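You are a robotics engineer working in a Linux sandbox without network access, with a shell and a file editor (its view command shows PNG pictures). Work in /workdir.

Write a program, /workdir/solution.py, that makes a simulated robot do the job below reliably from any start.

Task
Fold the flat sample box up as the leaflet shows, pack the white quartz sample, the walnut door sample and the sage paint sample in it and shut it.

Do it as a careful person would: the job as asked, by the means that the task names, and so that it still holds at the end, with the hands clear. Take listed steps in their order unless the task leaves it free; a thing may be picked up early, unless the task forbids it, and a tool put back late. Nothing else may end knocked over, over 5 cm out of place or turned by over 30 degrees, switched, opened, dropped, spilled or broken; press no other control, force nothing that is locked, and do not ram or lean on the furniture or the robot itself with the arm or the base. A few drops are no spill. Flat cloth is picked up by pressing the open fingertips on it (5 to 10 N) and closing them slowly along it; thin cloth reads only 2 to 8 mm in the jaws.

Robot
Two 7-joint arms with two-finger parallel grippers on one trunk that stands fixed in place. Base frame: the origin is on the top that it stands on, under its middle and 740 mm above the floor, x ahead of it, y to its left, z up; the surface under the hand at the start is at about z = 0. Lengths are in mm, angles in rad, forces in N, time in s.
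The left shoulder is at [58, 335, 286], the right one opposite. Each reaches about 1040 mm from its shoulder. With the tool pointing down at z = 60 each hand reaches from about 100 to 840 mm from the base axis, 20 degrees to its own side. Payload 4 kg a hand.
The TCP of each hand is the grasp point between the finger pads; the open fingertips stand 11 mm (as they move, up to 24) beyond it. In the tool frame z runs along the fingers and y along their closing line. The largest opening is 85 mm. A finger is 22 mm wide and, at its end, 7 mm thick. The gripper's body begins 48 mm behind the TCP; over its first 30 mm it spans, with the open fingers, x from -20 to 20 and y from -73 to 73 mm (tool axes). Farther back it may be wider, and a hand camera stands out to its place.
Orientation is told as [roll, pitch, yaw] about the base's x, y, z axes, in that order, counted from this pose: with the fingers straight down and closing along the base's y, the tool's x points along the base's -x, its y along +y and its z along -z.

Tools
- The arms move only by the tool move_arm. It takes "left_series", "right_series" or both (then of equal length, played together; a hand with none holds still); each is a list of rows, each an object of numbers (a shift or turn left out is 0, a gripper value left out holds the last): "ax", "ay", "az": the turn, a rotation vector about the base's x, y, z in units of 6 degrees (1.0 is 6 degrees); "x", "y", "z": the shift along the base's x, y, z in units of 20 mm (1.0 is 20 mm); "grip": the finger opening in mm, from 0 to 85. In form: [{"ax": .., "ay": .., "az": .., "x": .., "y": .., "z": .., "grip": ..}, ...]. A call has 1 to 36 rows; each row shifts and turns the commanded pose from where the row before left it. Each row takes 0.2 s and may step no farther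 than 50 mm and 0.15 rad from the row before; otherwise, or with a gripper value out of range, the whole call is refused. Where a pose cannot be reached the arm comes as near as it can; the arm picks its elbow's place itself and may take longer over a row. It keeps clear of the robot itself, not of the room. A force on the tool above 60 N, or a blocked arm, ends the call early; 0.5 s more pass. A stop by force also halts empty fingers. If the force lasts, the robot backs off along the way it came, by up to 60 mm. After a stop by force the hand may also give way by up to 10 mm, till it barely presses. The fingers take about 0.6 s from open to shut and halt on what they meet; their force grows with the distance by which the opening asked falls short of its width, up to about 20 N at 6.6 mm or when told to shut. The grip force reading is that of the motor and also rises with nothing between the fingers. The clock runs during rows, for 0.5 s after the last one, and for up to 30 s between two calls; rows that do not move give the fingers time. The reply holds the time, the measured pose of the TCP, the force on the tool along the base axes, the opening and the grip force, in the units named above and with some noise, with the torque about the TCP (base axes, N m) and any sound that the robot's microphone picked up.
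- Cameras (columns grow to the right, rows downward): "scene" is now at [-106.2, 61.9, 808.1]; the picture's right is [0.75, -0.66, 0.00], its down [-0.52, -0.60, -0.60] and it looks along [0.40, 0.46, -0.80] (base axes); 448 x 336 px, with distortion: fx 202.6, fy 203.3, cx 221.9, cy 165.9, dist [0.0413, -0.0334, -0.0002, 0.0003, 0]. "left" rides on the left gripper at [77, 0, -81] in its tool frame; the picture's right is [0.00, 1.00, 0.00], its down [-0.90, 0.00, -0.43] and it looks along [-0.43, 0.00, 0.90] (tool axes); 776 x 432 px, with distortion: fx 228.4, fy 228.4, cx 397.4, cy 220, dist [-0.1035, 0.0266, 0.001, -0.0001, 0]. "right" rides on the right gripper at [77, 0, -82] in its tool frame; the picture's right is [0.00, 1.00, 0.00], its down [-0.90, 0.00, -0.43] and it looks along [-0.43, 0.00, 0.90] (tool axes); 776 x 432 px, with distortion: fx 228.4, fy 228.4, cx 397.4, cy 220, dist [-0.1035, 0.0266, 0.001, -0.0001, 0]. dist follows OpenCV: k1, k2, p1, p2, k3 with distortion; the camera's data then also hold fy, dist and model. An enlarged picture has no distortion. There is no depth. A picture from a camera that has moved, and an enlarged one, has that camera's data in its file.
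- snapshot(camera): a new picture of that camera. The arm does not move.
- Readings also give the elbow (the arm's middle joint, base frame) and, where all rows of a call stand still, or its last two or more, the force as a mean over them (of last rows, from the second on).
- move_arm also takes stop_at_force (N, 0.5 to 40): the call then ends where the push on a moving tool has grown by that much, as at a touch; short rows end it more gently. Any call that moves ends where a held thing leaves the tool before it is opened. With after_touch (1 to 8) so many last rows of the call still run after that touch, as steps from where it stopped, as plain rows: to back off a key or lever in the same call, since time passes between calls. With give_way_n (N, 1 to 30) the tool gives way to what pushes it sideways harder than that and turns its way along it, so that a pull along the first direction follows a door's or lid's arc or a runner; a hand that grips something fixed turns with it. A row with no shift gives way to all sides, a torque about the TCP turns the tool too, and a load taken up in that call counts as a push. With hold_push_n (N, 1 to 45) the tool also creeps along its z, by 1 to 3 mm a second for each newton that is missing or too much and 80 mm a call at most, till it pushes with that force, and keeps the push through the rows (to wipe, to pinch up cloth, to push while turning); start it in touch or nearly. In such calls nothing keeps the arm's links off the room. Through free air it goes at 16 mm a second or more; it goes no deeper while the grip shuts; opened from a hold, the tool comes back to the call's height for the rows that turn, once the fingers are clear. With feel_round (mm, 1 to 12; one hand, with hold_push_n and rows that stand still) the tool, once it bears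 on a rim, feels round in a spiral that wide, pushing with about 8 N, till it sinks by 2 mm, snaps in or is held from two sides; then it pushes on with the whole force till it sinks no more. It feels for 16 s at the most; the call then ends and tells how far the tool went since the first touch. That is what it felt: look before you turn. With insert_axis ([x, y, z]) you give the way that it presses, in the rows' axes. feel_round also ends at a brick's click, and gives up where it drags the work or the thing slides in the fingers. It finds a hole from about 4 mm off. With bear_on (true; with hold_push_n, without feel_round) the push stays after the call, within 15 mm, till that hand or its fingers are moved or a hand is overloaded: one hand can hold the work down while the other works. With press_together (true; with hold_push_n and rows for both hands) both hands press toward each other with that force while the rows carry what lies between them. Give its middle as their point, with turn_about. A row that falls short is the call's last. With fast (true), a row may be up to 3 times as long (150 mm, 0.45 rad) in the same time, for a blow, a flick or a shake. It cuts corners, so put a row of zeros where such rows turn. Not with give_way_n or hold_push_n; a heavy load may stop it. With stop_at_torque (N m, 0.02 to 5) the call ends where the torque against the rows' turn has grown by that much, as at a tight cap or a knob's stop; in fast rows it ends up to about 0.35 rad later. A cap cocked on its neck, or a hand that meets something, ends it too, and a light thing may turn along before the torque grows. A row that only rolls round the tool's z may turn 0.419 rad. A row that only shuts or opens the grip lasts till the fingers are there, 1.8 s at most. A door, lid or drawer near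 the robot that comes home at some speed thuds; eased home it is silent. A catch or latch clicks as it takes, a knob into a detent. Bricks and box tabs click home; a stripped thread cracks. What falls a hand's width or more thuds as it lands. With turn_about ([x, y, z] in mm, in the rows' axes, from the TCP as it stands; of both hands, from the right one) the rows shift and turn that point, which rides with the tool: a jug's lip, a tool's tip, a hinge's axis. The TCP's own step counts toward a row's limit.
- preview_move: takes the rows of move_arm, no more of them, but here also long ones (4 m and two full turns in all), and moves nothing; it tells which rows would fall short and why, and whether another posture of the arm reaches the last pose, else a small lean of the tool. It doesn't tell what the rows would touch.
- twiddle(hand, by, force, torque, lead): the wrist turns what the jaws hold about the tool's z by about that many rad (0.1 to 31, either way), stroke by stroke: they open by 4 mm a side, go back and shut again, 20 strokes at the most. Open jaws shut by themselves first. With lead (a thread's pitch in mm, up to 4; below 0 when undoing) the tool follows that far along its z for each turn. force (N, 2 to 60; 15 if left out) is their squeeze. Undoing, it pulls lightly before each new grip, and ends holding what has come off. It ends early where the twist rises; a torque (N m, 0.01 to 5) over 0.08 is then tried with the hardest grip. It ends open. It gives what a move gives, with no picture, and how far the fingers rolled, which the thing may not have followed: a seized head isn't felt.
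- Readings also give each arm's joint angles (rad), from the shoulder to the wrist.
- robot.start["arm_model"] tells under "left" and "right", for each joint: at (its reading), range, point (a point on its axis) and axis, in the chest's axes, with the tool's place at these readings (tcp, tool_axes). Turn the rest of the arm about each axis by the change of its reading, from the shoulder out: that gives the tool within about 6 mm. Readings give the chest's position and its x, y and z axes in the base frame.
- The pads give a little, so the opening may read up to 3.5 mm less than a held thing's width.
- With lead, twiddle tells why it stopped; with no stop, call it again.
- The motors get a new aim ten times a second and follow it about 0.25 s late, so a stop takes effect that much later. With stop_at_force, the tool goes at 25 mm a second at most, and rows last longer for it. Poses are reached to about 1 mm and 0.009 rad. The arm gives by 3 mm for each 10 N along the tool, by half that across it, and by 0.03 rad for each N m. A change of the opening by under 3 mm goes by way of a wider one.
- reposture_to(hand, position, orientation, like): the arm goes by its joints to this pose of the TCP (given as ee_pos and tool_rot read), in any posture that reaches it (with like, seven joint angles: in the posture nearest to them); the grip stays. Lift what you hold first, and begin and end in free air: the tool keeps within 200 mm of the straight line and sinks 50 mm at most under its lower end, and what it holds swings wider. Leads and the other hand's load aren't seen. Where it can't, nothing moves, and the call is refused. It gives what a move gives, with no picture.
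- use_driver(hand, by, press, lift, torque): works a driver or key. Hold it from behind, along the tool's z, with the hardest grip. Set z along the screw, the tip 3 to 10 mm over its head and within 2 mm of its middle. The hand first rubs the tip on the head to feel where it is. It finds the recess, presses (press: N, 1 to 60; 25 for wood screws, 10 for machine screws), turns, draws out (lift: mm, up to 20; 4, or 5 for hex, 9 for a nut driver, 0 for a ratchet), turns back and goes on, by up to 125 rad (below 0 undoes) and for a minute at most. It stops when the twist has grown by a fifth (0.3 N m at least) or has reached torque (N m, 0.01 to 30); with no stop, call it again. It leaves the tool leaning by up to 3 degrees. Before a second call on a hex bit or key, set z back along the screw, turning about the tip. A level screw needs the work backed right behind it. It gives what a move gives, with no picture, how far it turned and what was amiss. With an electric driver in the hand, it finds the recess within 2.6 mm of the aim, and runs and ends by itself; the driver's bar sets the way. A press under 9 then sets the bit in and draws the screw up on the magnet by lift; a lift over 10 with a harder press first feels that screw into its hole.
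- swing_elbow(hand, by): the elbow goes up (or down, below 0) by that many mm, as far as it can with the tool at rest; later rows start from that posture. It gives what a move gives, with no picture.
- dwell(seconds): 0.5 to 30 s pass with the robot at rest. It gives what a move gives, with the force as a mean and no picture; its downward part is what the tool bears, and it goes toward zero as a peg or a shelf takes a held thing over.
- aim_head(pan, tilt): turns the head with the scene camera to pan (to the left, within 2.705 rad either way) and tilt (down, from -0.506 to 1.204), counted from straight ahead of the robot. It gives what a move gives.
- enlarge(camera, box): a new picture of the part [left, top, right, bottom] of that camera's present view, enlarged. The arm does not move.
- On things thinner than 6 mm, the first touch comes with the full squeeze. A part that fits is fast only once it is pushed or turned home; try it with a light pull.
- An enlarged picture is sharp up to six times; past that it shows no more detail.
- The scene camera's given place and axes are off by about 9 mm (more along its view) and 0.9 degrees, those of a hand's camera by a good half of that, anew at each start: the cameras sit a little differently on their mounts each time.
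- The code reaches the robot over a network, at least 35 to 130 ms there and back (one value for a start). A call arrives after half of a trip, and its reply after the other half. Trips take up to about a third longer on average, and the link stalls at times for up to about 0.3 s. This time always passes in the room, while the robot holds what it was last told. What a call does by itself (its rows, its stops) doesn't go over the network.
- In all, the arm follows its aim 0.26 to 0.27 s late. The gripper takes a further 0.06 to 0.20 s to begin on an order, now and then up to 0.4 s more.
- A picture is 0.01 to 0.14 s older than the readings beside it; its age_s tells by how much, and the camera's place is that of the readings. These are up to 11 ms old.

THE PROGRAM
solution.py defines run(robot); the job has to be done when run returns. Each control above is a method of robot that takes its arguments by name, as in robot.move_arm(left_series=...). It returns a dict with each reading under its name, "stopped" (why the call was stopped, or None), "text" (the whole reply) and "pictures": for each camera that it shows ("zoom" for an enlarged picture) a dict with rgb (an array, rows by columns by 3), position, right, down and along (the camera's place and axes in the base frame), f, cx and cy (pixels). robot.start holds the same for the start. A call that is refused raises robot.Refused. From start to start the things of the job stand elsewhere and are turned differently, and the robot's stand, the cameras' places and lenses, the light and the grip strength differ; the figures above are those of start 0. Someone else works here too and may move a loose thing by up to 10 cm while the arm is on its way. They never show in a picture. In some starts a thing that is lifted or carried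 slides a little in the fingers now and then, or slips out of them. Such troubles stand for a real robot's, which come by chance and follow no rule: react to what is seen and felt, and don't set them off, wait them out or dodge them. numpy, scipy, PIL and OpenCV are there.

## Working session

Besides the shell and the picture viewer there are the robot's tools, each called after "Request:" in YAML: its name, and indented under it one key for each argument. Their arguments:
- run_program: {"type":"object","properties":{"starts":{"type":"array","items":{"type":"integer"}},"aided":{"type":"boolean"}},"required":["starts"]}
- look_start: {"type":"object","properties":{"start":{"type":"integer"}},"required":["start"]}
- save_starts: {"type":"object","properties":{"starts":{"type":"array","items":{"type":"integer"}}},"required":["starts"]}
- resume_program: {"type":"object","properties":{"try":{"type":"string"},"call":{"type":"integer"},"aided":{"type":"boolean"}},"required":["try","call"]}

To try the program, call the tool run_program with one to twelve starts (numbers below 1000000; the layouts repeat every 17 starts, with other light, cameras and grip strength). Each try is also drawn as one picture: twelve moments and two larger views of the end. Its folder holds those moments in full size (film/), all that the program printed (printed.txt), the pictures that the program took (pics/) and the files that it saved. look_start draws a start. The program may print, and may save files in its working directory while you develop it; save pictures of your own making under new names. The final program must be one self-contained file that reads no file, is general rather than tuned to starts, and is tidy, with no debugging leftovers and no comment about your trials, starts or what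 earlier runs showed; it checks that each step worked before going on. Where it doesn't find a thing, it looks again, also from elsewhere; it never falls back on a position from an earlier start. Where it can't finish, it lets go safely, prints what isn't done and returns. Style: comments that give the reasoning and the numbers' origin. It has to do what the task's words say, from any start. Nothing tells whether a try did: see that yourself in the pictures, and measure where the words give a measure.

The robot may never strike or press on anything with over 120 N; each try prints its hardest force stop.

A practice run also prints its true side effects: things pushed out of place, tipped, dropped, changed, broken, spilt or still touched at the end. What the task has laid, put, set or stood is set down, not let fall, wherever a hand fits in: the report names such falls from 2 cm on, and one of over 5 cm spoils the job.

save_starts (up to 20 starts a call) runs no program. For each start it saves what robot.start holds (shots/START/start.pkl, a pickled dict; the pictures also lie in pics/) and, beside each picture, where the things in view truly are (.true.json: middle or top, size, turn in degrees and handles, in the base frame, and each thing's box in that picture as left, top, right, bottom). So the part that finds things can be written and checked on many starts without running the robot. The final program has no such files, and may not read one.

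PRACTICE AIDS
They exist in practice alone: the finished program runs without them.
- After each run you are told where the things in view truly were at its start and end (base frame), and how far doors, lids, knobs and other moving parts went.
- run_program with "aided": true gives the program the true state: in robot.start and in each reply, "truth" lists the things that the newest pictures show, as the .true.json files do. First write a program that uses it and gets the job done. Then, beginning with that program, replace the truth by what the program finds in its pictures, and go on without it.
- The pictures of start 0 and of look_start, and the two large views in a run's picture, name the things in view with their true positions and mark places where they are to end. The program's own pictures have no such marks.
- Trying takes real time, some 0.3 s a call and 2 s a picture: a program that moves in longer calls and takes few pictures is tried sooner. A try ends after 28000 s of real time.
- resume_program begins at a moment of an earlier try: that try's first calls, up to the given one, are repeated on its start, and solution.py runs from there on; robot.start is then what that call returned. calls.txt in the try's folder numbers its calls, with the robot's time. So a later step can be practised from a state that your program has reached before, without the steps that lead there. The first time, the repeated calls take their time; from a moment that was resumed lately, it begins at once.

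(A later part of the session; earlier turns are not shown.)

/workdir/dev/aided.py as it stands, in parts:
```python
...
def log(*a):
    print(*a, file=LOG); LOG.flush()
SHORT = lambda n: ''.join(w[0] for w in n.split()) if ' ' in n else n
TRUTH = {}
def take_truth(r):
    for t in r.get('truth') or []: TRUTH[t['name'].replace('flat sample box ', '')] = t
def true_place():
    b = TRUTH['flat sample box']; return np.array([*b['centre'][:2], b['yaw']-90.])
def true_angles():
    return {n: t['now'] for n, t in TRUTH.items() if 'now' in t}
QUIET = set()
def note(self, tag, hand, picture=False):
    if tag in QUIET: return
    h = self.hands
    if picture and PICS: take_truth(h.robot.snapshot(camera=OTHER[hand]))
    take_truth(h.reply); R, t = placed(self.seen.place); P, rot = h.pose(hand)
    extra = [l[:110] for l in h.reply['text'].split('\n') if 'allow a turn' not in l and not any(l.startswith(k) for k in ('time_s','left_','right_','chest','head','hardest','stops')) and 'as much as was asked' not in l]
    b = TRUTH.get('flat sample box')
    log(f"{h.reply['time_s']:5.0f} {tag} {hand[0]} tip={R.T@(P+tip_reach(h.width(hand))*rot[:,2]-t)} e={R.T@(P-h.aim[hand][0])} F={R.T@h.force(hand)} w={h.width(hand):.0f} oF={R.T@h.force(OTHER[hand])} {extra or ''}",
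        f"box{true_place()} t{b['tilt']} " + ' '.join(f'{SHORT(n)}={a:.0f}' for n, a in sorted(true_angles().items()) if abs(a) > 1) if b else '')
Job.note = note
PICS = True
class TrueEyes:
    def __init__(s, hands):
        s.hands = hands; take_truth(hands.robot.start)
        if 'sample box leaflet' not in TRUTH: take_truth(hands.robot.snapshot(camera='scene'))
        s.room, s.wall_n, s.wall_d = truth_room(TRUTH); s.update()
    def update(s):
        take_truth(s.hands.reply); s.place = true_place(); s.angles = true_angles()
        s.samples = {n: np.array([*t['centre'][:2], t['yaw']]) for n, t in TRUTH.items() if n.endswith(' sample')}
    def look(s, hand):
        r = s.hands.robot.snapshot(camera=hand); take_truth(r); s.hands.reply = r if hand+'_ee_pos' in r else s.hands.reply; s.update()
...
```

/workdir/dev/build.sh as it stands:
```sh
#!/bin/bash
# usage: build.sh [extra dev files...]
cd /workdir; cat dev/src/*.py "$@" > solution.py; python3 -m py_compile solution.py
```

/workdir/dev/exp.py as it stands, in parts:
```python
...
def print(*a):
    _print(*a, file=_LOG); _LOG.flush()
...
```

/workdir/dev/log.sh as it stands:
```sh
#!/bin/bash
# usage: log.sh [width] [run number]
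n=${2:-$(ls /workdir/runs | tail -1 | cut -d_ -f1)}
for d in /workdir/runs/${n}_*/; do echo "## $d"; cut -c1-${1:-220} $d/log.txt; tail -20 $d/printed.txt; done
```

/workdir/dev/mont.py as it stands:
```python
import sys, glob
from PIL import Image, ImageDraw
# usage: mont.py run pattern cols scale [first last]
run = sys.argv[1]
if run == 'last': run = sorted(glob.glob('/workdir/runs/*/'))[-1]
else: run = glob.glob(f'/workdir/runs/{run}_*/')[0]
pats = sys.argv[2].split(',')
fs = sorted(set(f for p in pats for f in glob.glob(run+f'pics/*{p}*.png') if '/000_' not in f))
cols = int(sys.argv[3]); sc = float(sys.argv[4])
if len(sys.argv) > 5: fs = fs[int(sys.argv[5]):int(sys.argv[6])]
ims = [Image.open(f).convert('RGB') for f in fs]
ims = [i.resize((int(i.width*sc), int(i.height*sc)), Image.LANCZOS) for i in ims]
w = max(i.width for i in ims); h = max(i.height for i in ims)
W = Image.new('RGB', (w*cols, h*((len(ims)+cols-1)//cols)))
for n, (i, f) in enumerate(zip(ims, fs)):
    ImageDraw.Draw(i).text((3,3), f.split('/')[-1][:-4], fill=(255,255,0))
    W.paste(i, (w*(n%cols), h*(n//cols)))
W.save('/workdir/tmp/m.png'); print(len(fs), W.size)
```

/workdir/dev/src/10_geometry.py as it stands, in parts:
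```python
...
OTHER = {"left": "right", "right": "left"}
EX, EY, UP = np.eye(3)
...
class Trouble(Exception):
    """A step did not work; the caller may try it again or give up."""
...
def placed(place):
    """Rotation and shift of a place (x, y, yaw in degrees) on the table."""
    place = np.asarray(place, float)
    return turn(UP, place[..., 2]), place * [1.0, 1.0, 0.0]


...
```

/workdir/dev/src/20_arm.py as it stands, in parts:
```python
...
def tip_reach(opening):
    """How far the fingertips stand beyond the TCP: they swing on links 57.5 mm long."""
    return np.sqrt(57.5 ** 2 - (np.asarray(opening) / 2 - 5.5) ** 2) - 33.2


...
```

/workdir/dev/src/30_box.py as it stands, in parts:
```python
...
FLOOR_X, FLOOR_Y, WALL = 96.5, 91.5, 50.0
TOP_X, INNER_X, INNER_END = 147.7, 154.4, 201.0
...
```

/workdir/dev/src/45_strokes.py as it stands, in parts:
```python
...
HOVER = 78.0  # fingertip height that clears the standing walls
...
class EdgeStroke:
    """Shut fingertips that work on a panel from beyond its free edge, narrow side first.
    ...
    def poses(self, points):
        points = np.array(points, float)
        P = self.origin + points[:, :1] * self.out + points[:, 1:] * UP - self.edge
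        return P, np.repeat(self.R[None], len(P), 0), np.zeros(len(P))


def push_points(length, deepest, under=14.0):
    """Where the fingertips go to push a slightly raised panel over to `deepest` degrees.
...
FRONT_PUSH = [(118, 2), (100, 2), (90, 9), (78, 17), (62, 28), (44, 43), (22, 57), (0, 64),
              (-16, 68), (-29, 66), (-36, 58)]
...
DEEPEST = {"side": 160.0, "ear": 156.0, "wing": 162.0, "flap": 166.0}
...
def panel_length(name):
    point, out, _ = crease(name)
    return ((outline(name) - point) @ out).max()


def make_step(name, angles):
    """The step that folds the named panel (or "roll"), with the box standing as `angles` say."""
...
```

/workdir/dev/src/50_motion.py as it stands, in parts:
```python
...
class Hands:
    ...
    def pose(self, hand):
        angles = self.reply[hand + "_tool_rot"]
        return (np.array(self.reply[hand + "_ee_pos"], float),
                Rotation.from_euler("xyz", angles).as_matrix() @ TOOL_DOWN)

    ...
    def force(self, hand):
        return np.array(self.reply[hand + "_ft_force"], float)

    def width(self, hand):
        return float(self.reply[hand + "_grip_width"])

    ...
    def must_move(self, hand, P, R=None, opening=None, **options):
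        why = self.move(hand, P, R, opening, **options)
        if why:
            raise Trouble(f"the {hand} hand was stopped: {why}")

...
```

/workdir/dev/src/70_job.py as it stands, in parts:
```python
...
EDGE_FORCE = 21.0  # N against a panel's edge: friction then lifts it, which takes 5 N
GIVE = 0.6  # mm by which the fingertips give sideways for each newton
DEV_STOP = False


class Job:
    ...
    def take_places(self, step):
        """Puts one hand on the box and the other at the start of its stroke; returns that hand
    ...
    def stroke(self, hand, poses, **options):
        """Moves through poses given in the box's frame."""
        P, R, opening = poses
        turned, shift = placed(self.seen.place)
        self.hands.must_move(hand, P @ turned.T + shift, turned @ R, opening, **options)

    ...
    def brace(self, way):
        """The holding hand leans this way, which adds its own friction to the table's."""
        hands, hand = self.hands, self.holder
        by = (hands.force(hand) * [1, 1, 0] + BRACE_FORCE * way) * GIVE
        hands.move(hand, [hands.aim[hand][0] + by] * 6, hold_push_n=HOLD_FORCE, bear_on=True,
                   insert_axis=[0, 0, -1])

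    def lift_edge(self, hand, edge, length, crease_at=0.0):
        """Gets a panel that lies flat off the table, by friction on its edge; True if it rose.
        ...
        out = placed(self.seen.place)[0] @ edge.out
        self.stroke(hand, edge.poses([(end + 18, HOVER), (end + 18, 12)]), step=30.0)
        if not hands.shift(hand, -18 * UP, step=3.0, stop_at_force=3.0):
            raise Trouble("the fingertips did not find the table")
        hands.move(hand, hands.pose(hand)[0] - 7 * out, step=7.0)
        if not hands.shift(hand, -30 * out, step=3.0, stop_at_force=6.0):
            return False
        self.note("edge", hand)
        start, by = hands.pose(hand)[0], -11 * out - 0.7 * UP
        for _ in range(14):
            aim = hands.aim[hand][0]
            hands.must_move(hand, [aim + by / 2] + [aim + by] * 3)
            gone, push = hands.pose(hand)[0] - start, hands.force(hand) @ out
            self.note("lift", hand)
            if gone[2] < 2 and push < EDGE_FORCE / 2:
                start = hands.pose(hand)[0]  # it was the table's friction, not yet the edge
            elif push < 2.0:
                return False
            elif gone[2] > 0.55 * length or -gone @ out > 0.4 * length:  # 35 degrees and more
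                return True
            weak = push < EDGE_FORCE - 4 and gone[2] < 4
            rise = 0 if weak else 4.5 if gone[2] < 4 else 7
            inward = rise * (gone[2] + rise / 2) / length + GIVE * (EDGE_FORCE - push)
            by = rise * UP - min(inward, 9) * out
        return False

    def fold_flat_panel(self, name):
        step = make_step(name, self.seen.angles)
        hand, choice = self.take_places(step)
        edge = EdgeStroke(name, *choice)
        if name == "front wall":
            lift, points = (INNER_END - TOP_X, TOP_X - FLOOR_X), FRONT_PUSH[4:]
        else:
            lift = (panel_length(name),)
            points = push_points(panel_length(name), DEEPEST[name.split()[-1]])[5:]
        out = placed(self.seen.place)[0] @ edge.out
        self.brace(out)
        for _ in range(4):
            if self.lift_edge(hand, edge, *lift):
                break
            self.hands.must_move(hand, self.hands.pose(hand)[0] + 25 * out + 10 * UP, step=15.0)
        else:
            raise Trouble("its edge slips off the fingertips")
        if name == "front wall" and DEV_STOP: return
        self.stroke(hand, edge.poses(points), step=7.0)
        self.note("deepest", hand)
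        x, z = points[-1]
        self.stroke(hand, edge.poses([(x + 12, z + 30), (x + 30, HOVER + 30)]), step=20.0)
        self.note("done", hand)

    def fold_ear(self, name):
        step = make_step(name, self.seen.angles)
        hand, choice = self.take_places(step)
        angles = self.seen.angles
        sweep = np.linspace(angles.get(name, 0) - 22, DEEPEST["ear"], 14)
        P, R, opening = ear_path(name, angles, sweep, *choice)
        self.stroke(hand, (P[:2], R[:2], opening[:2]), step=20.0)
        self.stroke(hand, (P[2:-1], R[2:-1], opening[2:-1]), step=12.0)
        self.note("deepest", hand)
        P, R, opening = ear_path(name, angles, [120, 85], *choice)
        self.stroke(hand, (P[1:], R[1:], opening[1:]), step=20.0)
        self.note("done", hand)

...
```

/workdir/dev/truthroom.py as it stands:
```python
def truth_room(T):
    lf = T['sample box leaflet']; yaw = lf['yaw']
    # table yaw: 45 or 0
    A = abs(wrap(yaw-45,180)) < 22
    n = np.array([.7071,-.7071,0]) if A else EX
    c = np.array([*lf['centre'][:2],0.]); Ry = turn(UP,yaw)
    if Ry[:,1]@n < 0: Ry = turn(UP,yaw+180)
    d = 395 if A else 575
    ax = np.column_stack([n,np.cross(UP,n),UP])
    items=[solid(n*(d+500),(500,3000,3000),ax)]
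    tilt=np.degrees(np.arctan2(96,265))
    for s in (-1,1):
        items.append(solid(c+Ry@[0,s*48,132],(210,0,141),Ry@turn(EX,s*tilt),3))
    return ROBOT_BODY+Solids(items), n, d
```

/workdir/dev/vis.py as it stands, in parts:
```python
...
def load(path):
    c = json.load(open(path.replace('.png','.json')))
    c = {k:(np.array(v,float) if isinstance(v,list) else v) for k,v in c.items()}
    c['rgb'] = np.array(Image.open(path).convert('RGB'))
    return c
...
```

```bash
cd /workdir && dev/log.sh 190; tail -22 runs/021_start9/calls.txt | tr '\n' ';'
```

```text
## /workdir/runs/021_start9/
== left side
   32 edge r tip=[ -50.  -154.1    0.7] e=[0. 0. 0.] F=[-0.1 -2.1  0.6] w=0 oF=[-1.2  8.3 43.6]  box[312. 361.  18.] t0 
   47 deepest r tip=[-49.2 -74.9  23. ] e=[ 0.9 -5.4  6.3] F=[ -5.4 -12.1  12.8] w=0 oF=[-0.5  9.6 43.2]  box[312. 363.  18.] t0 lbe=-14 lfe=-15 ls=143
   49 done r tip=[-50.2 -99.9 108.2] e=[-0.2 -0.8 -1.2] F=[0.4 0.1 0.8] w=0 oF=[-1.2  9.5 41.4]  box[312. 363.  18.] t0 lbe=-5 lfe=-5 ls=72
== right side
   50 let go l tip=[46.2 38.7 41.9] e=[0. 0. 0.] F=[-0.2  0.5  0. ] w=0 oF=[-0.5 -0.2 -0.3]  box[312. 361.  17.] t0 lbe=-5 lfe=-5 ls=72
   76 edge l tip=[ 50.2 154.3   0.7] e=[0. 0. 0.] F=[0.4 0.1 0.3] w=0 oF=[-1.9 -6.8 43.7]  box[313. 366.  17.] t0 lbe=-5 lfe=-5 ls=72
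   88 deepest l tip=[50.2 72.5 22.1] e=[0.2 3.3 6.9] F=[-2.2  7.4 18.5] w=0 oF=[ -2.  -11.1  45. ]  box[316. 362.  15.] t0 lbe=-5 lfe=-5 ls=72 rbe=-13 rfe=-13 rs=142
   91 done l tip=[ 49.6  99.1 107.1] e=[-0.4 -0.1 -0.9] F=[0.1 0.3 0.4] w=0 oF=[-2.5 -9.4 44.2]  box[316. 362.  15.] t0 lbe=-5 lfe=-5 ls=72 rbe=-4 rfe=-4 rs=72
== left front ear
  110 deepest l tip=[ 63.9 -73.6  27.5] e=[ 0.4 -0.1 -0. ] F=[ 1.1 -0.3 -0.1] w=0 oF=[-1.3 -8.6 43.1]  box[316. 363.  15.] t0 lbe=-5 lfe=154 ls=65 rbe=-4 rfe=-4 rs=72
  112 done l tip=[110.2 -64.8  78.4] e=[ 0.1 -0.3  0.5] F=[-0.3 -0.2  0. ] w=0 oF=[-0.8 -8.1 44.3]  box[316. 363.  15.] t0 lbe=-5 lfe=78 ls=64 rbe=-4 rfe=-4 rs=72
== left back ear
  114 let go r tip=[-57.6 -51.6  23.8] e=[0. 0. 0.] F=[-0.7  0.6  1. ] w=0 oF=[0.8 0.5 0.5]  box[313. 359.  15.] t0 lbe=-5 lfe=78 ls=64 rbe=-4 rfe=-4 rs=71
  135 deepest r tip=[-62.4 -79.1  24.2] e=[ 0.2  0.4 -0.8] F=[ 0.3  1.2 -0.4] w=0 oF=[-4.5 -0.1 44.5]  box[313. 359.  15.] t0 lbe=161 lfe=78 ls=63 rbe=-4 rfe=-4 rs=71
  137 done r tip=[-111.9  -68.9   77.1] e=[-0.4  0.7 -0.9] F=[ 0.  -0.2 -0.5] w=0 oF=[-4.7  0.4 44.2]  box[313. 359.  15.] t0 lbe=82 lfe=78 ls=62 rbe=-4 rfe=-4 rs=71
== right front ear
  138 let go l tip=[51.2 44.8 42.4] e=[0. 0. 0.] F=[0.3 0.3 0.1] w=0 oF=[ 0.5 -0.1  0.1]  box[313. 359.  15.] t0 lbe=82 lfe=78 ls=62 rbe=-4 rfe=-4 rs=71
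  156 deepest l tip=[63.3 73.5 24. ] e=[-0.5  0.5 -1. ] F=[1.  0.  0.7] w=0 oF=[ -7.6 -10.5  40.5]  box[315. 364.  15.] t0 lbe=82 lfe=78 ls=62 rbe=-4 rfe=157 rs=66
  159 done l tip=[110.9  65.1  78.1] e=[0.1 0.3 0.1] F=[ 0.   0.4 -1.1] w=0 oF=[-6.2 -9.5 41.5]  box[315. 364.  15.] t0 lbe=82 lfe=78 ls=62 rbe=-4 rfe=80 rs=65
== right back ear
  170 deepest l tip=[-64.5  75.6  30.1] e=[-0.1  0.1  0.3] F=[0.6 0.3 0.8] w=0 oF=[-6.1 -8.3 41.5]  box[316. 365.  15.] t0 lbe=82 lfe=78 ls=62 rbe=155 rfe=80 rs=62
  172 done l tip=[-117.2   68.6   78.3] e=[-0.3 -0.6  0.3] F=[-0.8  0.1 -0.1] w=0 oF=[-5.9 -8.4 41. ]  box[316. 365.  15.] t0 lbe=82 lfe=78 ls=62 rbe=79 rfe=80 rs=55
== front wall
  186 edge l tip=[214.3  -0.6  -0.1] e=[0. 0. 0.] F=[ 1.5 -0.6  0.4] w=0 oF=[-4.8 -0.9 44.1]  box[316. 366.  15.] t0 lbe=82 lfe=78 ls=62 rbe=79 rfe=80 rs=55
84 158.6 s move_arm;85 162.8 s move_arm;86 164.8 s reposture_to;87 164.9 s snapshot;88 166.4 s move_arm;89 169.9 s move_arm;90 171.9 s move_arm;91 176.0 s move_arm;92 177.4 s reposture_to;93 177.5 s snapshot;94 179.3 s move_arm;95 180.8 s move_arm;96 182.7 s move_arm;97 183.7 s move_arm;98 185.5 s move_arm;99 187.0 s move_arm;100 188.4 s move_arm;101 189.9 s move_arm;102 191.3 s move_arm;103 192.8 s move_arm;104 194.2 s move_arm;105 194.3 s snapshot;
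```

```bash
cd /workdir && python3 - <<'EOF'
import pickle, numpy as np
def conv(x):
    if isinstance(x,dict): return {k:conv(v) for k,v in x.items()}
    if isinstance(x,(list,tuple,np.ndarray)): return [conv(v) for v in x]
    return x.item() if hasattr(x,'item') else x
st=pickle.load(open('shots/9/start.pkl','rb')); print(st.keys())
print(conv(st['arm_model']['left'])['point'], st['chest position'])
st=pickle.load(open('shots/3/start.pkl','rb'))
print(conv(st['arm_model']['left'])['point'], st['chest position'])
EOF
cat > dev/run3.py <<'EOF'
Eyes = TrueEyes
DEV_STOP = True; QUIET = {"lift"}; PICS=False
def run(robot):
    log(robot.start.keys())
    job = Job(robot); hands=job.hands
    job.holder='right'; hands.grip={'left':0,'right':0}
    job.seen.look('right'); job.seen.look('left')
    step = make_step('front wall', job.seen.angles)
    hand, choice = job.take_places(step); log(hand, choice)
    edge = EdgeStroke('front wall', *choice); out = placed(job.seen.place)[0] @ edge.out
    job.brace(out)
    log(job.lift_edge(hand, edge, INNER_END - TOP_X, TOP_X - FLOOR_X))
    job.seen.look('right')
    for p in [(72,38),(58,50),(44,62),(28,72),(10,80),(-8,84),(-24,82),(-36,76),(-42,68),(-42,60),(-30,80),(0,110),(40,120)]:
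        job.stroke(hand, edge.poses([p]), step=7.0); job.note(str(p), hand)
    robot.snapshot(camera='right')
EOF
python3 - <<'EOF'
s=open('/workdir/dev/aided.py').read()
s=s.replace("f\"box{true_place()} t{b['tilt']} \" + ' '.join(f'{SHORT(n)}={a:.0f}' for n, a in sorted(true_angles().items()) if abs(a) > 1) if b else '')",
"changed())")
s=s.replace("QUIET = set()","""QUIET = set(); LAST = {}
def changed():
    now = {SHORT(n) if n != 'lid' else n: f'{a:.0f}' for n, a in sorted(true_angles().items())}
    now['box'] = f"{true_place()}t{TRUTH['flat sample box']['tilt']}"
    out = ' '.join(f'{n}={a}' for n, a in now.items() if LAST.get(n, '0') != a and (a != '-0' or n in LAST and LAST[n] not in ('0', '-0'))); LAST.update(now); return out""")
s=s.replace(""" tip={R.T@(P+tip_reach(h.width(hand))*rot[:,2]-t)} e={R.T@(P-h.aim[hand][0])} F={R.T@h.force(hand)} w={h.width(hand):.0f} oF={R.T@h.force(OTHER[hand])} {extra or ''}""",""" tip={I(R.T@(P+tip_reach(h.width(hand))*rot[:,2]-t))} e={I(R.T@(P-h.aim[hand][0]))} F={I(R.T@h.force(hand))} w={h.width(hand):.0f} oF={I(R.T@h.force(OTHER[hand]))} {extra or ''}""")
s=s.replace("SHORT = lambda","I = lambda v: ','.join(f'{int(round(x))}' for x in v)\nSHORT = lambda")
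s=s.replace("''.join(w[0] for w in n.split()) if ' ' in n else n","''.join(w[0] for w in n.replace('lid flap','f l a p').split()) if ' ' in n else n")
open('/workdir/dev/aided.py','w').write(s)
EOF
dev/build.sh dev/truthroom.py dev/aided.py dev/run3.py
```

```text
dict_keys(['stopped', 'text', 'time_s', 'left_ee_pos', 'left_tool_rot', 'left_ft_force', 'left_wrist_torque', 'left_grip_width', 'left_gripper_force', 'left_joint angles', 'left_elbow', 'right_ee_pos', 'right_tool_rot', 'right_ft_force', 'right_wrist_torque', 'right_grip_width', 'right_gripper_force', 'right_joint angles', 'right_elbow', 'chest position', 'chest axes', 'head pan, tilt', 'pictures', 'arm_model'])
[[60.0, 330.0, -128.3], [60.4, 335.4, 0.0], [106.8, 338.5, 205.3], [155.8, 329.6, 409.8], [337.5, 424.3, 370.9], [428.4, 475.1, 351.5], [428.4, 475.0, 184.0]] [-0.1, 0.1, 285.8]
[[60.0, 330.0, -128.3], [59.6, 335.4, 0.0], [132.1, 347.0, 197.3], [201.7, 347.0, 395.9], [352.1, 223.3, 321.4], [430.1, 163.0, 282.8], [430.0, 162.8, 115.4]] [0.1, -0.0, 285.8]
```

Request:
resume_program:
  try: "021_start9"
  call: 93
  aided: true

```text
start 9: the program crashed; ended at 178 s after 1 calls; force stops 0; side effects: sample box is still touched; picture: runs/022_start9/film.png
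truly, at the start (base frame, mm): flat sample box middle [312.0, 362.0, 2.0], turned 108.0 degrees; white quartz sample middle [632.0, 616.0, 10.0], turned -45.0 degrees; flat sample box inside top [310.0, 361.0, 3.0], turned 108.0 degrees; walnut door sample middle [423.0, 663.0, 10.0], turned 16.0 degrees; sage paint sample middle [600.0, 354.0, 10.0], turned -135.0 degrees; sample box leaflet middle [364.0, 30.0, 133.0], turned -142.0 degrees; flat sample box right front ear middle [392.0, 511.0, 2.0], turned to -0.0 degrees (shut 90.0, open 0.0); flat sample box wall top middle [456.0, 408.0, 2.0], turned to -0.0 degrees (shut 90.0, open 0.0); flat sample box front wall middle [428.0, 399.0, 2.0], turned to -0.0 degrees (shut 90.0, open 0.0); flat sample box inner wall middle [483.0, 417.0, 2.0], turned to 0.0 degrees (shut 90.0, open 0.0); flat sample box right side middle [276.0, 473.0, 2.0], turned to 0.0 degrees (shut 90.0, open 0.0); flat sample box left front ear middle [465.0, 288.0, 2.0], turned to -0.0 degrees (shut 90.0, open 0.0); flat sample box left side middle [348.0, 250.0, 2.0], turned to 0.0 degrees (shut 90.0, open 0.0); flat sample box left back ear middle [233.0, 213.0, 2.0], turned to 0.0 degrees (shut 90.0, open 0.0); flat sample box right back ear middle [160.0, 435.0, 2.0], turned to 0.0 degrees (shut 90.0, open 0.0); flat sample box back wall middle [196.0, 324.0, 2.0], turned to -0.0 degrees (shut 90.0, open 0.0)
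truly, at the end (base frame, mm): flat sample box middle [315.0, 365.0, 1.0], turned 105.0 degrees; white quartz sample middle [632.0, 616.0, 10.0], turned -45.0 degrees; walnut door sample middle [423.0, 663.0, 10.0], turned 16.0 degrees; sage paint sample middle [600.0, 354.0, 10.0], turned -135.0 degrees; flat sample box left back ear middle [241.0, 264.0, 37.0], turned to 81.6 degrees (shut 90.0, open 0.0); flat sample box left side middle [342.0, 265.0, 24.0], turned to 62.3 degrees (shut 90.0, open 0.0); flat sample box back wall middle [197.0, 333.0, 2.0], turned to 0.3 degrees (shut 90.0, open 0.0); flat sample box inner wall middle [489.0, 410.0, 2.0], turned to -0.0 degrees (shut 90.0, open 0.0); flat sample box wall top middle [462.0, 403.0, 2.0], turned to -0.0 degrees (shut 90.0, open 0.0); flat sample box right back ear middle [199.0, 420.0, 38.0], turned to 79.7 degrees (shut 90.0, open 0.0); flat sample box front wall middle [434.0, 396.0, 2.0], turned to 0.1 degrees (shut 90.0, open 0.0); flat sample box left front ear middle [431.0, 314.0, 37.0], turned to 77.5 degrees (shut 90.0, open 0.0); flat sample box right side middle [288.0, 467.0, 23.0], turned to 55.1 degrees (shut 90.0, open 0.0); flat sample box right front ear middle [389.0, 469.0, 39.0], turned to 80.9 degrees (shut 90.0, open 0.0); flat sample box lid middle [84.0, 304.0, 2.0], turned to -0.3 degrees (shut 90.0, open 0.0); flat sample box left lid wing middle [108.0, 199.0, 2.0], turned to 0.0 degrees (shut 90.0, open 0.0)
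truly, parts that move: flat sample box right front ear turns from 90 (shut) to 0 (open) degrees: -0 at the start, -13.4 to 157.8 on the way, 80.9 at the end; flat sample box wall top turns from 90 (shut) to 0 (open) degrees: -0 at the start, -0 to -0 on the way, -0 at the end; flat sample box front wall turns from 90 (shut) to 0 (open) degrees: -0 at the start, -0 to 0.1 on the way, 0.1 at the end; flat sample box inner wall turns from 90 (shut) to 0 (open) degrees: 0 at the start, 0 to 0 on the way, -0 at the end; flat sample box right side turns from 90 (shut) to 0 (open) degrees: 0 at the start, 0 to 142.3 on the way, 55.1 at the end; flat sample box left front ear turns from 90 (shut) to 0 (open) degrees: -0 at the start, -14.1 to 153.9 on the way, 77.5 at the end; flat sample box left side turns from 90 (shut) to 0 (open) degrees: 0 at the start, 0 to 142.5 on the way, 62.3 at the end; flat sample box left back ear turns from 90 (shut) to 0 (open) degrees: 0 at the start, -14.1 to 160.6 on the way, 81.6 at the end
Traceback (most recent call last):
  File "solution.py", line 1139, in run
    job = Job(robot); hands=job.hands
  File "solution.py", line 835, in __init__
    self.seen = Eyes(self.hands)
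                ~~~~^^^^^^^^^^^^
  File "solution.py", line 1127, in __init__
    s.room, s.wall_n, s.wall_d = truth_room(TRUTH); s.update()
                                 ~~~~~~~~~~^^^^^^^
  File "solution.py", line 1078, in truth_room
    lf = T['sample box leaflet']; yaw = lf['yaw']
         ~^^^^^^^^^^^^^^^^^^^^^^
KeyError: 'sample box leaflet'
```

```bash
cd /workdir && dev/log.sh 400
```

```text
## /workdir/runs/022_start9/
dict_keys(['stopped', 'text', 'time_s', 'left_ee_pos', 'left_tool_rot', 'left_ft_force', 'left_wrist_torque', 'left_grip_width', 'left_gripper_force', 'left_joint angles', 'left_elbow', 'right_ee_pos', 'right_tool_rot', 'right_ft_force', 'right_still pressing with', 'right_wrist_torque', 'right_grip_width', 'right_gripper_force', 'right_joint angles', 'right_elbow', 'chest position', 'chest axes',
Traceback (most recent call last):
  File "solution.py", line 1139, in run
    job = Job(robot); hands=job.hands
  File "solution.py", line 835, in __init__
    self.seen = Eyes(self.hands)
                ~~~~^^^^^^^^^^^^
  File "solution.py", line 1127, in __init__
    s.room, s.wall_n, s.wall_d = truth_room(TRUTH); s.update()
                                 ~~~~~~~~~~^^^^^^^
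  File "solution.py", line 1078, in truth_room
    lf = T['sample box leaflet']; yaw = lf['yaw']
         ~^^^^^^^^^^^^^^^^^^^^^^
KeyError: 'sample box leaflet'
```

```bash
cd /workdir && python3 - <<'EOF'
import json,glob
K={}
for d in glob.glob('shots/*/'):
    k=int(d.split('/')[1]); T={}
    for c in ('scene','left','right'):
        for x in json.load(open(f'{d}pics/000_{c}.true.json'))['things']:
            if x['name'].endswith((' sample','leaflet')): T[x['name']]={'name':x['name'],'centre':x['centre'],'yaw':x['yaw']}
    K[k]=list(T.values())
open('dev/truthroom.py','a').write('KNOWN = '+repr(K)+'\nSTART = None\n')
s=open('dev/aided.py').read()
s=s.replace("        s.hands = hands; take_truth(hands.robot.start)\n","        s.hands = hands\n        if START is not None: take_truth({'truth': KNOWN[START % 17]})\n        take_truth(hands.robot.start)\n")
open('dev/aided.py','w').write(s)
EOF
sed -i 's/^DEV_STOP = True;/START = 9; DEV_STOP = True;/; /robot.start.keys/d' dev/run3.py; dev/build.sh dev/truthroom.py dev/aided.py dev/run3.py
```

```text
(no output)
```

Request:
resume_program:
  try: "021_start9"
  call: 93
  aided: true

```text
start 9: the program ran to its end; ended at 215 s after 29 calls; force stops 0; side effects: sample box is still touched; picture: runs/023_start9/film.png
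truly, at the start (base frame, mm): flat sample box middle [312.0, 362.0, 2.0], turned 108.0 degrees; white quartz sample middle [632.0, 616.0, 10.0], turned -45.0 degrees; flat sample box inside top [310.0, 361.0, 3.0], turned 108.0 degrees; walnut door sample middle [423.0, 663.0, 10.0], turned 16.0 degrees; sage paint sample middle [600.0, 354.0, 10.0], turned -135.0 degrees; sample box leaflet middle [364.0, 30.0, 133.0], turned -142.0 degrees; flat sample box right front ear middle [392.0, 511.0, 2.0], turned to -0.0 degrees (shut 90.0, open 0.0); flat sample box wall top middle [456.0, 408.0, 2.0], turned to -0.0 degrees (shut 90.0, open 0.0); flat sample box front wall middle [428.0, 399.0, 2.0], turned to -0.0 degrees (shut 90.0, open 0.0); flat sample box inner wall middle [483.0, 417.0, 2.0], turned to 0.0 degrees (shut 90.0, open 0.0); flat sample box right side middle [276.0, 473.0, 2.0], turned to 0.0 degrees (shut 90.0, open 0.0); flat sample box left front ear middle [465.0, 288.0, 2.0], turned to -0.0 degrees (shut 90.0, open 0.0); flat sample box left side middle [348.0, 250.0, 2.0], turned to 0.0 degrees (shut 90.0, open 0.0); flat sample box left back ear middle [233.0, 213.0, 2.0], turned to 0.0 degrees (shut 90.0, open 0.0); flat sample box right back ear middle [160.0, 435.0, 2.0], turned to 0.0 degrees (shut 90.0, open 0.0); flat sample box back wall middle [196.0, 324.0, 2.0], turned to -0.0 degrees (shut 90.0, open 0.0)
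truly, at the end (base frame, mm): flat sample box middle [315.0, 365.0, 1.0], turned 105.0 degrees; white quartz sample middle [632.0, 616.0, 10.0], turned -45.0 degrees; walnut door sample middle [423.0, 663.0, 10.0], turned 16.0 degrees; sage paint sample middle [600.0, 354.0, 10.0], turned -135.0 degrees; flat sample box left back ear middle [241.0, 264.0, 37.0], turned to 81.5 degrees (shut 90.0, open 0.0); flat sample box left side middle [342.0, 265.0, 24.0], turned to 62.3 degrees (shut 90.0, open 0.0); flat sample box back wall middle [197.0, 334.0, 2.0], turned to 0.4 degrees (shut 90.0, open 0.0); flat sample box inner wall middle [481.0, 409.0, 25.0], turned to 41.7 degrees (shut 90.0, open 0.0); flat sample box right back ear middle [199.0, 420.0, 38.0], turned to 79.6 degrees (shut 90.0, open 0.0); flat sample box wall top middle [461.0, 404.0, 6.0], turned to -0.8 degrees (shut 90.0, open 0.0); flat sample box left front ear middle [431.0, 315.0, 37.0], turned to 77.5 degrees (shut 90.0, open 0.0); flat sample box right front ear middle [388.0, 470.0, 39.0], turned to 80.8 degrees (shut 90.0, open 0.0); flat sample box front wall middle [433.0, 397.0, 4.0], turned to 4.9 degrees (shut 90.0, open 0.0); flat sample box right side middle [288.0, 468.0, 23.0], turned to 55.1 degrees (shut 90.0, open 0.0); flat sample box lid middle [84.0, 303.0, 2.0], turned to -0.4 degrees (shut 90.0, open 0.0); flat sample box left lid wing middle [108.0, 199.0, 2.0], turned to 0.0 degrees (shut 90.0, open 0.0)
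truly, parts that move: flat sample box right front ear turns from 90 (shut) to 0 (open) degrees: -0 at the start, -0 to 80.9 on the way, 80.8 at the end; flat sample box wall top turns from 90 (shut) to 0 (open) degrees: -0 at the start, -0.8 to 14.7 on the way, -0.8 at the end; flat sample box front wall turns from 90 (shut) to 0 (open) degrees: -0 at the start, -0.1 to 13.5 on the way, 4.9 at the end; flat sample box inner wall turns from 90 (shut) to 0 (open) degrees: 0 at the start, 0 to 80.9 on the way, 41.7 at the end; flat sample box right side turns from 90 (shut) to 0 (open) degrees: 0 at the start, 0 to 55.1 on the way, 55.1 at the end; flat sample box left front ear turns from 90 (shut) to 0 (open) degrees: -0 at the start, -0 to 77.5 on the way, 77.5 at the end; flat sample box left side turns from 90 (shut) to 0 (open) degrees: 0 at the start, 0 to 62.3 on the way, 62.3 at the end; flat sample box left back ear turns from 90 (shut) to 0 (open) degrees: 0 at the start, 0 to 81.6 on the way, 81.5 at the end
```

```bash
cd /workdir && dev/log.sh 200
```

```text
## /workdir/runs/023_start9/
left (0, 0, 1)
  188 edge l tip=215,0,0 e=0,0,0 F=1,-1,2 w=0 oF=-6,-3,43  lbe=82 lfe=78 ls=62 rbe=80 rfe=81 rs=55 box=[316. 365.  15.]t0
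True
  197 (72, 38) l tip=186,1,44 e=7,1,6 F=8,2,9 w=0 oF=-6,-3,44  iw=55 wt=11 box=[315. 365.  15.]t0
  198 (58, 50) l tip=166,1,51 e=0,1,1 F=3,1,3 w=0 oF=-6,-2,43  fw=2 iw=78 wt=10
  199 (44, 62) l tip=152,0,62 e=0,0,0 F=3,1,0 w=0 oF=-7,-2,43  fw=14 iw=81 wt=11
  201 (28, 72) l tip=135,0,73 e=0,0,1 F=1,0,0 w=0 oF=-6,-3,43  fw=5 iw=42 wt=-1
  203 (10, 80) l tip=118,0,80 e=1,0,0 F=0,1,0 w=0 oF=-6,-2,43  
  204 (-8, 84) l tip=99,0,83 e=0,0,-1 F=0,0,0 w=0 oF=-6,-3,43  
  206 (-24, 82) l tip=84,0,82 e=0,0,0 F=-1,-1,0 w=0 oF=-6,-3,43  
  207 (-36, 76) l tip=71,0,75 e=0,0,-1 F=-1,0,0 w=0 oF=-6,-2,43  
  208 (-42, 68) l tip=65,-1,68 e=-1,-1,0 F=0,0,0 w=0 oF=-7,-2,43  
  209 (-42, 60) l tip=65,-1,59 e=0,-1,-1 F=0,1,1 w=0 oF=-6,-2,43  
  210 (-30, 80) l tip=78,0,80 e=0,0,0 F=1,0,0 w=0 oF=-6,-2,44  
  212 (0, 110) l tip=107,-1,110 e=0,-1,0 F=1,0,0 w=0 oF=-7,-2,42  
  214 (40, 120) l tip=146,1,120 e=-1,1,0 F=0,-1,0 w=0 oF=-6,-1,43  
```

```bash
cd /workdir && python3 - <<'EOF'
s=open('dev/run3.py').read()
a=s.index("for p in [");b=s.index("]:",a)
s=s[:a]+"for p in [(62,28),(44,42),(22,56),(0,66),(-18,75),(-34,80),(-48,80),(-53,72),(-54,63),(-52,55),(-47,47),(-40,41),(-45,60),(-45,85),(-20,110),(20,120)"+s[b:]
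s=s.replace("job.note(str(p), hand)","job.note(str(p), hand, p in [(-48,80),(-52,55),(-40,41)])").replace("PICS=False","PICS=True")
open('dev/run3.py','w').write(s)
EOF
dev/build.sh dev/truthroom.py dev/aided.py dev/run3.py
```

```text
(no output)
```

Request:
resume_program:
  try: "021_start9"
  call: 93
  aided: true

```text
start 9: the program ran to its end; ended at 218 s after 36 calls; force stops 0; side effects: sample box is still touched; picture: runs/024_start9/film.png
truly, at the start (base frame, mm): flat sample box middle [312.0, 362.0, 2.0], turned 108.0 degrees; white quartz sample middle [632.0, 616.0, 10.0], turned -45.0 degrees; flat sample box inside top [310.0, 361.0, 3.0], turned 108.0 degrees; walnut door sample middle [423.0, 663.0, 10.0], turned 16.0 degrees; sage paint sample middle [600.0, 354.0, 10.0], turned -135.0 degrees; sample box leaflet middle [364.0, 30.0, 133.0], turned -142.0 degrees; flat sample box right front ear middle [392.0, 511.0, 2.0], turned to -0.0 degrees (shut 90.0, open 0.0); flat sample box wall top middle [456.0, 408.0, 2.0], turned to -0.0 degrees (shut 90.0, open 0.0); flat sample box front wall middle [428.0, 399.0, 2.0], turned to -0.0 degrees (shut 90.0, open 0.0); flat sample box inner wall middle [483.0, 417.0, 2.0], turned to 0.0 degrees (shut 90.0, open 0.0); flat sample box right side middle [276.0, 473.0, 2.0], turned to 0.0 degrees (shut 90.0, open 0.0); flat sample box left front ear middle [465.0, 288.0, 2.0], turned to -0.0 degrees (shut 90.0, open 0.0); flat sample box left side middle [348.0, 250.0, 2.0], turned to 0.0 degrees (shut 90.0, open 0.0); flat sample box left back ear middle [233.0, 213.0, 2.0], turned to 0.0 degrees (shut 90.0, open 0.0); flat sample box right back ear middle [160.0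, 435.0, 2.0], turned to 0.0 degrees (shut 90.0, open 0.0); flat sample box back wall middle [196.0, 324.0, 2.0], turned to -0.0 degrees (shut 90.0, open 0.0)
truly, at the end (base frame, mm): flat sample box middle [315.0, 365.0, 1.0], turned 105.0 degrees; white quartz sample middle [632.0, 616.0, 10.0], turned -45.0 degrees; walnut door sample middle [423.0, 663.0, 10.0], turned 16.0 degrees; sage paint sample middle [600.0, 354.0, 10.0], turned -135.0 degrees; flat sample box left back ear middle [241.0, 264.0, 37.0], turned to 81.5 degrees (shut 90.0, open 0.0); flat sample box left side middle [342.0, 265.0, 24.0], turned to 62.3 degrees (shut 90.0, open 0.0); flat sample box back wall middle [197.0, 334.0, 2.0], turned to 0.4 degrees (shut 90.0, open 0.0); flat sample box inner wall middle [480.0, 409.0, 23.0], turned to 49.7 degrees (shut 90.0, open 0.0); flat sample box left front ear middle [431.0, 315.0, 37.0], turned to 77.5 degrees (shut 90.0, open 0.0); flat sample box right back ear middle [199.0, 420.0, 38.0], turned to 79.6 degrees (shut 90.0, open 0.0); flat sample box right front ear middle [388.0, 470.0, 39.0], turned to 80.8 degrees (shut 90.0, open 0.0); flat sample box front wall middle [433.0, 397.0, 2.0], turned to 1.6 degrees (shut 90.0, open 0.0); flat sample box wall top middle [461.0, 404.0, 3.0], turned to -0.5 degrees (shut 90.0, open 0.0); flat sample box right side middle [288.0, 468.0, 23.0], turned to 55.1 degrees (shut 90.0, open 0.0); flat sample box lid middle [84.0, 303.0, 2.0], turned to -0.4 degrees (shut 90.0, open 0.0); flat sample box left lid wing middle [108.0, 199.0, 2.0], turned to 0.0 degrees (shut 90.0, open 0.0)
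truly, parts that move: flat sample box right front ear turns from 90 (shut) to 0 (open) degrees: -0 at the start, -0 to 80.9 on the way, 80.8 at the end; flat sample box wall top turns from 90 (shut) to 0 (open) degrees: -0 at the start, -0.5 to 14.7 on the way, -0.5 at the end; flat sample box front wall turns from 90 (shut) to 0 (open) degrees: -0 at the start, -0.2 to 11 on the way, 1.6 at the end; flat sample box inner wall turns from 90 (shut) to 0 (open) degrees: 0 at the start, 0 to 90.1 on the way, 49.7 at the end; flat sample box right side turns from 90 (shut) to 0 (open) degrees: 0 at the start, 0 to 55.1 on the way, 55.1 at the end; flat sample box left front ear turns from 90 (shut) to 0 (open) degrees: -0 at the start, -0 to 77.5 on the way, 77.5 at the end; flat sample box left side turns from 90 (shut) to 0 (open) degrees: 0 at the start, 0 to 62.3 on the way, 62.3 at the end; flat sample box left back ear turns from 90 (shut) to 0 (open) degrees: 0 at the start, 0 to 81.6 on the way, 81.5 at the end
```

```bash
cd /workdir && dev/log.sh 200; python3 dev/mont.py last right 2 1 2 6
```

```text
## /workdir/runs/024_start9/
left (0, 0, 1)
  188 edge l tip=215,0,0 e=0,0,0 F=0,-1,2 w=0 oF=-6,-3,43  lbe=82 lfe=78 ls=62 rbe=80 rfe=81 rs=55 box=[316. 365.  15.]t0
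True
  198 (62, 28) l tip=184,1,44 e=14,1,16 F=15,3,25 w=0 oF=-7,-2,43  iw=66 wt=2 box=[315. 365.  15.]t0
  200 (44, 42) l tip=154,-1,43 e=2,-1,1 F=3,0,1 w=0 oF=-7,-3,42  fw=11 iw=90 wt=11
  201 (22, 56) l tip=129,0,55 e=-1,0,-1 F=0,-1,0 w=0 oF=-6,-3,43  fw=2 iw=50 wt=-0
  202 (0, 66) l tip=108,0,66 e=0,0,0 F=1,0,0 w=0 oF=-7,-3,44  
  204 (-18, 75) l tip=89,0,75 e=0,0,0 F=0,0,0 w=0 oF=-7,-3,44  
  205 (-34, 80) l tip=73,0,80 e=0,0,0 F=0,0,0 w=0 oF=-7,-3,43  
  206 (-48, 80) l tip=60,-1,80 e=0,-1,0 F=0,-1,1 w=0 oF=-7,-2,43  
  207 (-53, 72) l tip=54,-1,72 e=-1,0,0 F=0,1,0 w=0 oF=-6,-3,43  
  208 (-54, 63) l tip=53,0,62 e=-1,0,-1 F=0,0,0 w=0 oF=-7,-2,43  
  209 (-52, 55) l tip=55,0,55 e=0,0,0 F=0,0,0 w=0 oF=-7,-2,42  
  210 (-47, 47) l tip=61,-1,47 e=0,-1,0 F=-1,0,1 w=0 oF=-6,-2,43  
  212 (-40, 41) l tip=68,1,40 e=0,1,-1 F=0,-1,0 w=0 oF=-7,-2,43  
  213 (-45, 60) l tip=62,0,60 e=0,0,0 F=0,0,0 w=0 oF=-6,-3,43  
  214 (-45, 85) l tip=62,0,85 e=0,0,0 F=-1,0,0 w=0 oF=-6,-2,42  
  216 (-20, 110) l tip=87,0,110 e=0,0,0 F=0,-1,1 w=0 oF=-5,-1,42  
  218 (20, 120) l tip=127,0,120 e=0,0,0 F=0,0,0 w=0 oF=-5,-3,43  
4 (1552, 864)
```

```bash
cd /workdir && python3 - <<'EOF'
s=open('dev/src/70_job.py').read()
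a=s.index("        start, by = hands.pose(hand)[0], -11");b=s.index("    def fold_ear(")
s=s[:a]+'''        start, by = hands.pose(hand)[0], -11 * out - 0.7 * UP
        for _ in range(14):
            aim = hands.aim[hand][0]
            hands.must_move(hand, [aim + by / 2] + [aim + by] * 3)
            self.note("lift", hand)
            height = hands.pose(hand)[0][2] - start[2]
            angle = np.arcsin(np.clip(height / length, 0, 0.9))
            radial = np.cos(angle) * out + np.sin(angle) * UP
            push = hands.force(hand) @ radial
            if height > 4 and (push < 2 or angle > LIFT_ANGLE):
                break
            # Pressing sideways also presses the fingertips on the table: the first rises undo that.
            weak = height < 4 and push < EDGE_FORCE - 5
            ahead = angle + (0 if weak else 4.5 if height < 4 else 9) / length
            by = (length * (np.cos(ahead) * out + np.sin(ahead) * UP - radial)
                  - np.clip(GIVE * (EDGE_FORCE - push), -6, 8) * radial)
        at = hands.pose(hand)[0]
        hands.must_move(hand, [at + 3 * radial, start + 16 * out + (height + 4) * UP], step=12.0)
        self.note("released", hand)
        return push > 2 and height > 4

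    def fold_flat_panel(self, name):
        step = make_step(name, self.seen.angles)
        hand, choice = self.take_places(step)
        edge = EdgeStroke(name, *choice)
        if name == "front wall":
            lift, points = (INNER_END - TOP_X, TOP_X - FLOOR_X), FRONT_PUSH
        else:
            lift = (panel_length(name),)
            points = push_points(panel_length(name), DEEPEST[name.split()[-1]])
        self.brace(placed(self.seen.place)[0] @ edge.out)
        if not any(self.lift_edge(hand, edge, *lift) for _ in range(4)):
            raise Trouble("its edge slips off the fingertips")
        self.stroke(hand, edge.poses([(points[0][0], 12), points[0]]), step=15.0)
        self.stroke(hand, edge.poses(points), step=7.0)
        self.note("deepest", hand)
        x, z = points[-1]
        self.stroke(hand, edge.poses([(x + 12, z + 30), (x + 30, HOVER + 30)]), step=20.0)
        self.note("done", hand)

'''+s[b:]
s=s.replace("DEV_STOP = False\n","LIFT_ANGLE = np.radians(46)  # lifted this far, a panel stays up by 20 degrees\n")
open('dev/src/70_job.py','w').write(s)
s=open('dev/run3.py').read()
s=s.replace("for p in [(62,28),","for p in [(118,12),(118,2),(100,2),(90,9),(78,17),(62,28),")
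open('dev/run3.py','w').write(s)
EOF
sed -i 's/QUIET = {"lift"}/QUIET = set()/' dev/run3.py; dev/build.sh dev/truthroom.py dev/aided.py dev/run3.py
```

```text
(no output)
```

Request:
resume_program:
  try: "021_start9"
  call: 93
  aided: true

```text
start 9: the program ran to its end; ended at 237 s after 48 calls; force stops 0; side effects: sample box is still touched; picture: runs/025_start9/film.png
truly, at the start (base frame, mm): flat sample box middle [312.0, 362.0, 2.0], turned 108.0 degrees; white quartz sample middle [632.0, 616.0, 10.0], turned -45.0 degrees; flat sample box inside top [310.0, 361.0, 3.0], turned 108.0 degrees; walnut door sample middle [423.0, 663.0, 10.0], turned 16.0 degrees; sage paint sample middle [600.0, 354.0, 10.0], turned -135.0 degrees; sample box leaflet middle [364.0, 30.0, 133.0], turned -142.0 degrees; flat sample box right front ear middle [392.0, 511.0, 2.0], turned to -0.0 degrees (shut 90.0, open 0.0); flat sample box wall top middle [456.0, 408.0, 2.0], turned to -0.0 degrees (shut 90.0, open 0.0); flat sample box front wall middle [428.0, 399.0, 2.0], turned to -0.0 degrees (shut 90.0, open 0.0); flat sample box inner wall middle [483.0, 417.0, 2.0], turned to 0.0 degrees (shut 90.0, open 0.0); flat sample box right side middle [276.0, 473.0, 2.0], turned to 0.0 degrees (shut 90.0, open 0.0); flat sample box left front ear middle [465.0, 288.0, 2.0], turned to -0.0 degrees (shut 90.0, open 0.0); flat sample box left side middle [348.0, 250.0, 2.0], turned to 0.0 degrees (shut 90.0, open 0.0); flat sample box left back ear middle [233.0, 213.0, 2.0], turned to 0.0 degrees (shut 90.0, open 0.0); flat sample box right back ear middle [160.0, 435.0, 2.0], turned to 0.0 degrees (shut 90.0, open 0.0); flat sample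 box back wall middle [196.0, 324.0, 2.0], turned to -0.0 degrees (shut 90.0, open 0.0)
truly, at the end (base frame, mm): flat sample box middle [315.0, 366.0, 1.0], turned 105.0 degrees; white quartz sample middle [632.0, 616.0, 10.0], turned -45.0 degrees; walnut door sample middle [423.0, 663.0, 10.0], turned 16.0 degrees; sage paint sample middle [600.0, 354.0, 10.0], turned -135.0 degrees; flat sample box left back ear middle [242.0, 265.0, 37.0], turned to 81.5 degrees (shut 90.0, open 0.0); flat sample box left side middle [342.0, 266.0, 24.0], turned to 62.3 degrees (shut 90.0, open 0.0); flat sample box back wall middle [197.0, 334.0, 2.0], turned to 0.4 degrees (shut 90.0, open 0.0); flat sample box inner wall middle [472.0, 407.0, 26.0], turned to 68.0 degrees (shut 90.0, open 0.0); flat sample box left front ear middle [432.0, 316.0, 37.0], turned to 77.4 degrees (shut 90.0, open 0.0); flat sample box right back ear middle [199.0, 420.0, 38.0], turned to 79.6 degrees (shut 90.0, open 0.0); flat sample box right front ear middle [389.0, 470.0, 39.0], turned to 80.8 degrees (shut 90.0, open 0.0); flat sample box front wall middle [434.0, 397.0, 2.0], turned to 0.1 degrees (shut 90.0, open 0.0); flat sample box wall top middle [462.0, 405.0, 2.0], turned to 4.0 degrees (shut 90.0, open 0.0); flat sample box right side middle [288.0, 468.0, 23.0], turned to 55.1 degrees (shut 90.0, open 0.0); flat sample box lid middle [84.0, 304.0, 2.0], turned to -0.4 degrees (shut 90.0, open 0.0); flat sample box left lid wing middle [109.0, 199.0, 2.0], turned to 0.0 degrees (shut 90.0, open 0.0)
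truly, parts that move: flat sample box right front ear turns from 90 (shut) to 0 (open) degrees: -0 at the start, -0 to 80.9 on the way, 80.8 at the end; flat sample box wall top turns from 90 (shut) to 0 (open) degrees: -0 at the start, -0 to 15.9 on the way, 4 at the end; flat sample box front wall turns from 90 (shut) to 0 (open) degrees: -0 at the start, -0.1 to 12.5 on the way, 0.1 at the end; flat sample box inner wall turns from 90 (shut) to 0 (open) degrees: 0 at the start, 0 to 126.3 on the way, 68 at the end; flat sample box right side turns from 90 (shut) to 0 (open) degrees: 0 at the start, 0 to 55.1 on the way, 55.1 at the end; flat sample box left front ear turns from 90 (shut) to 0 (open) degrees: -0 at the start, -0 to 77.5 on the way, 77.4 at the end; flat sample box left side turns from 90 (shut) to 0 (open) degrees: 0 at the start, 0 to 62.3 on the way, 62.3 at the end; flat sample box left back ear turns from 90 (shut) to 0 (open) degrees: 0 at the start, 0 to 81.6 on the way, 81.5 at the end
```

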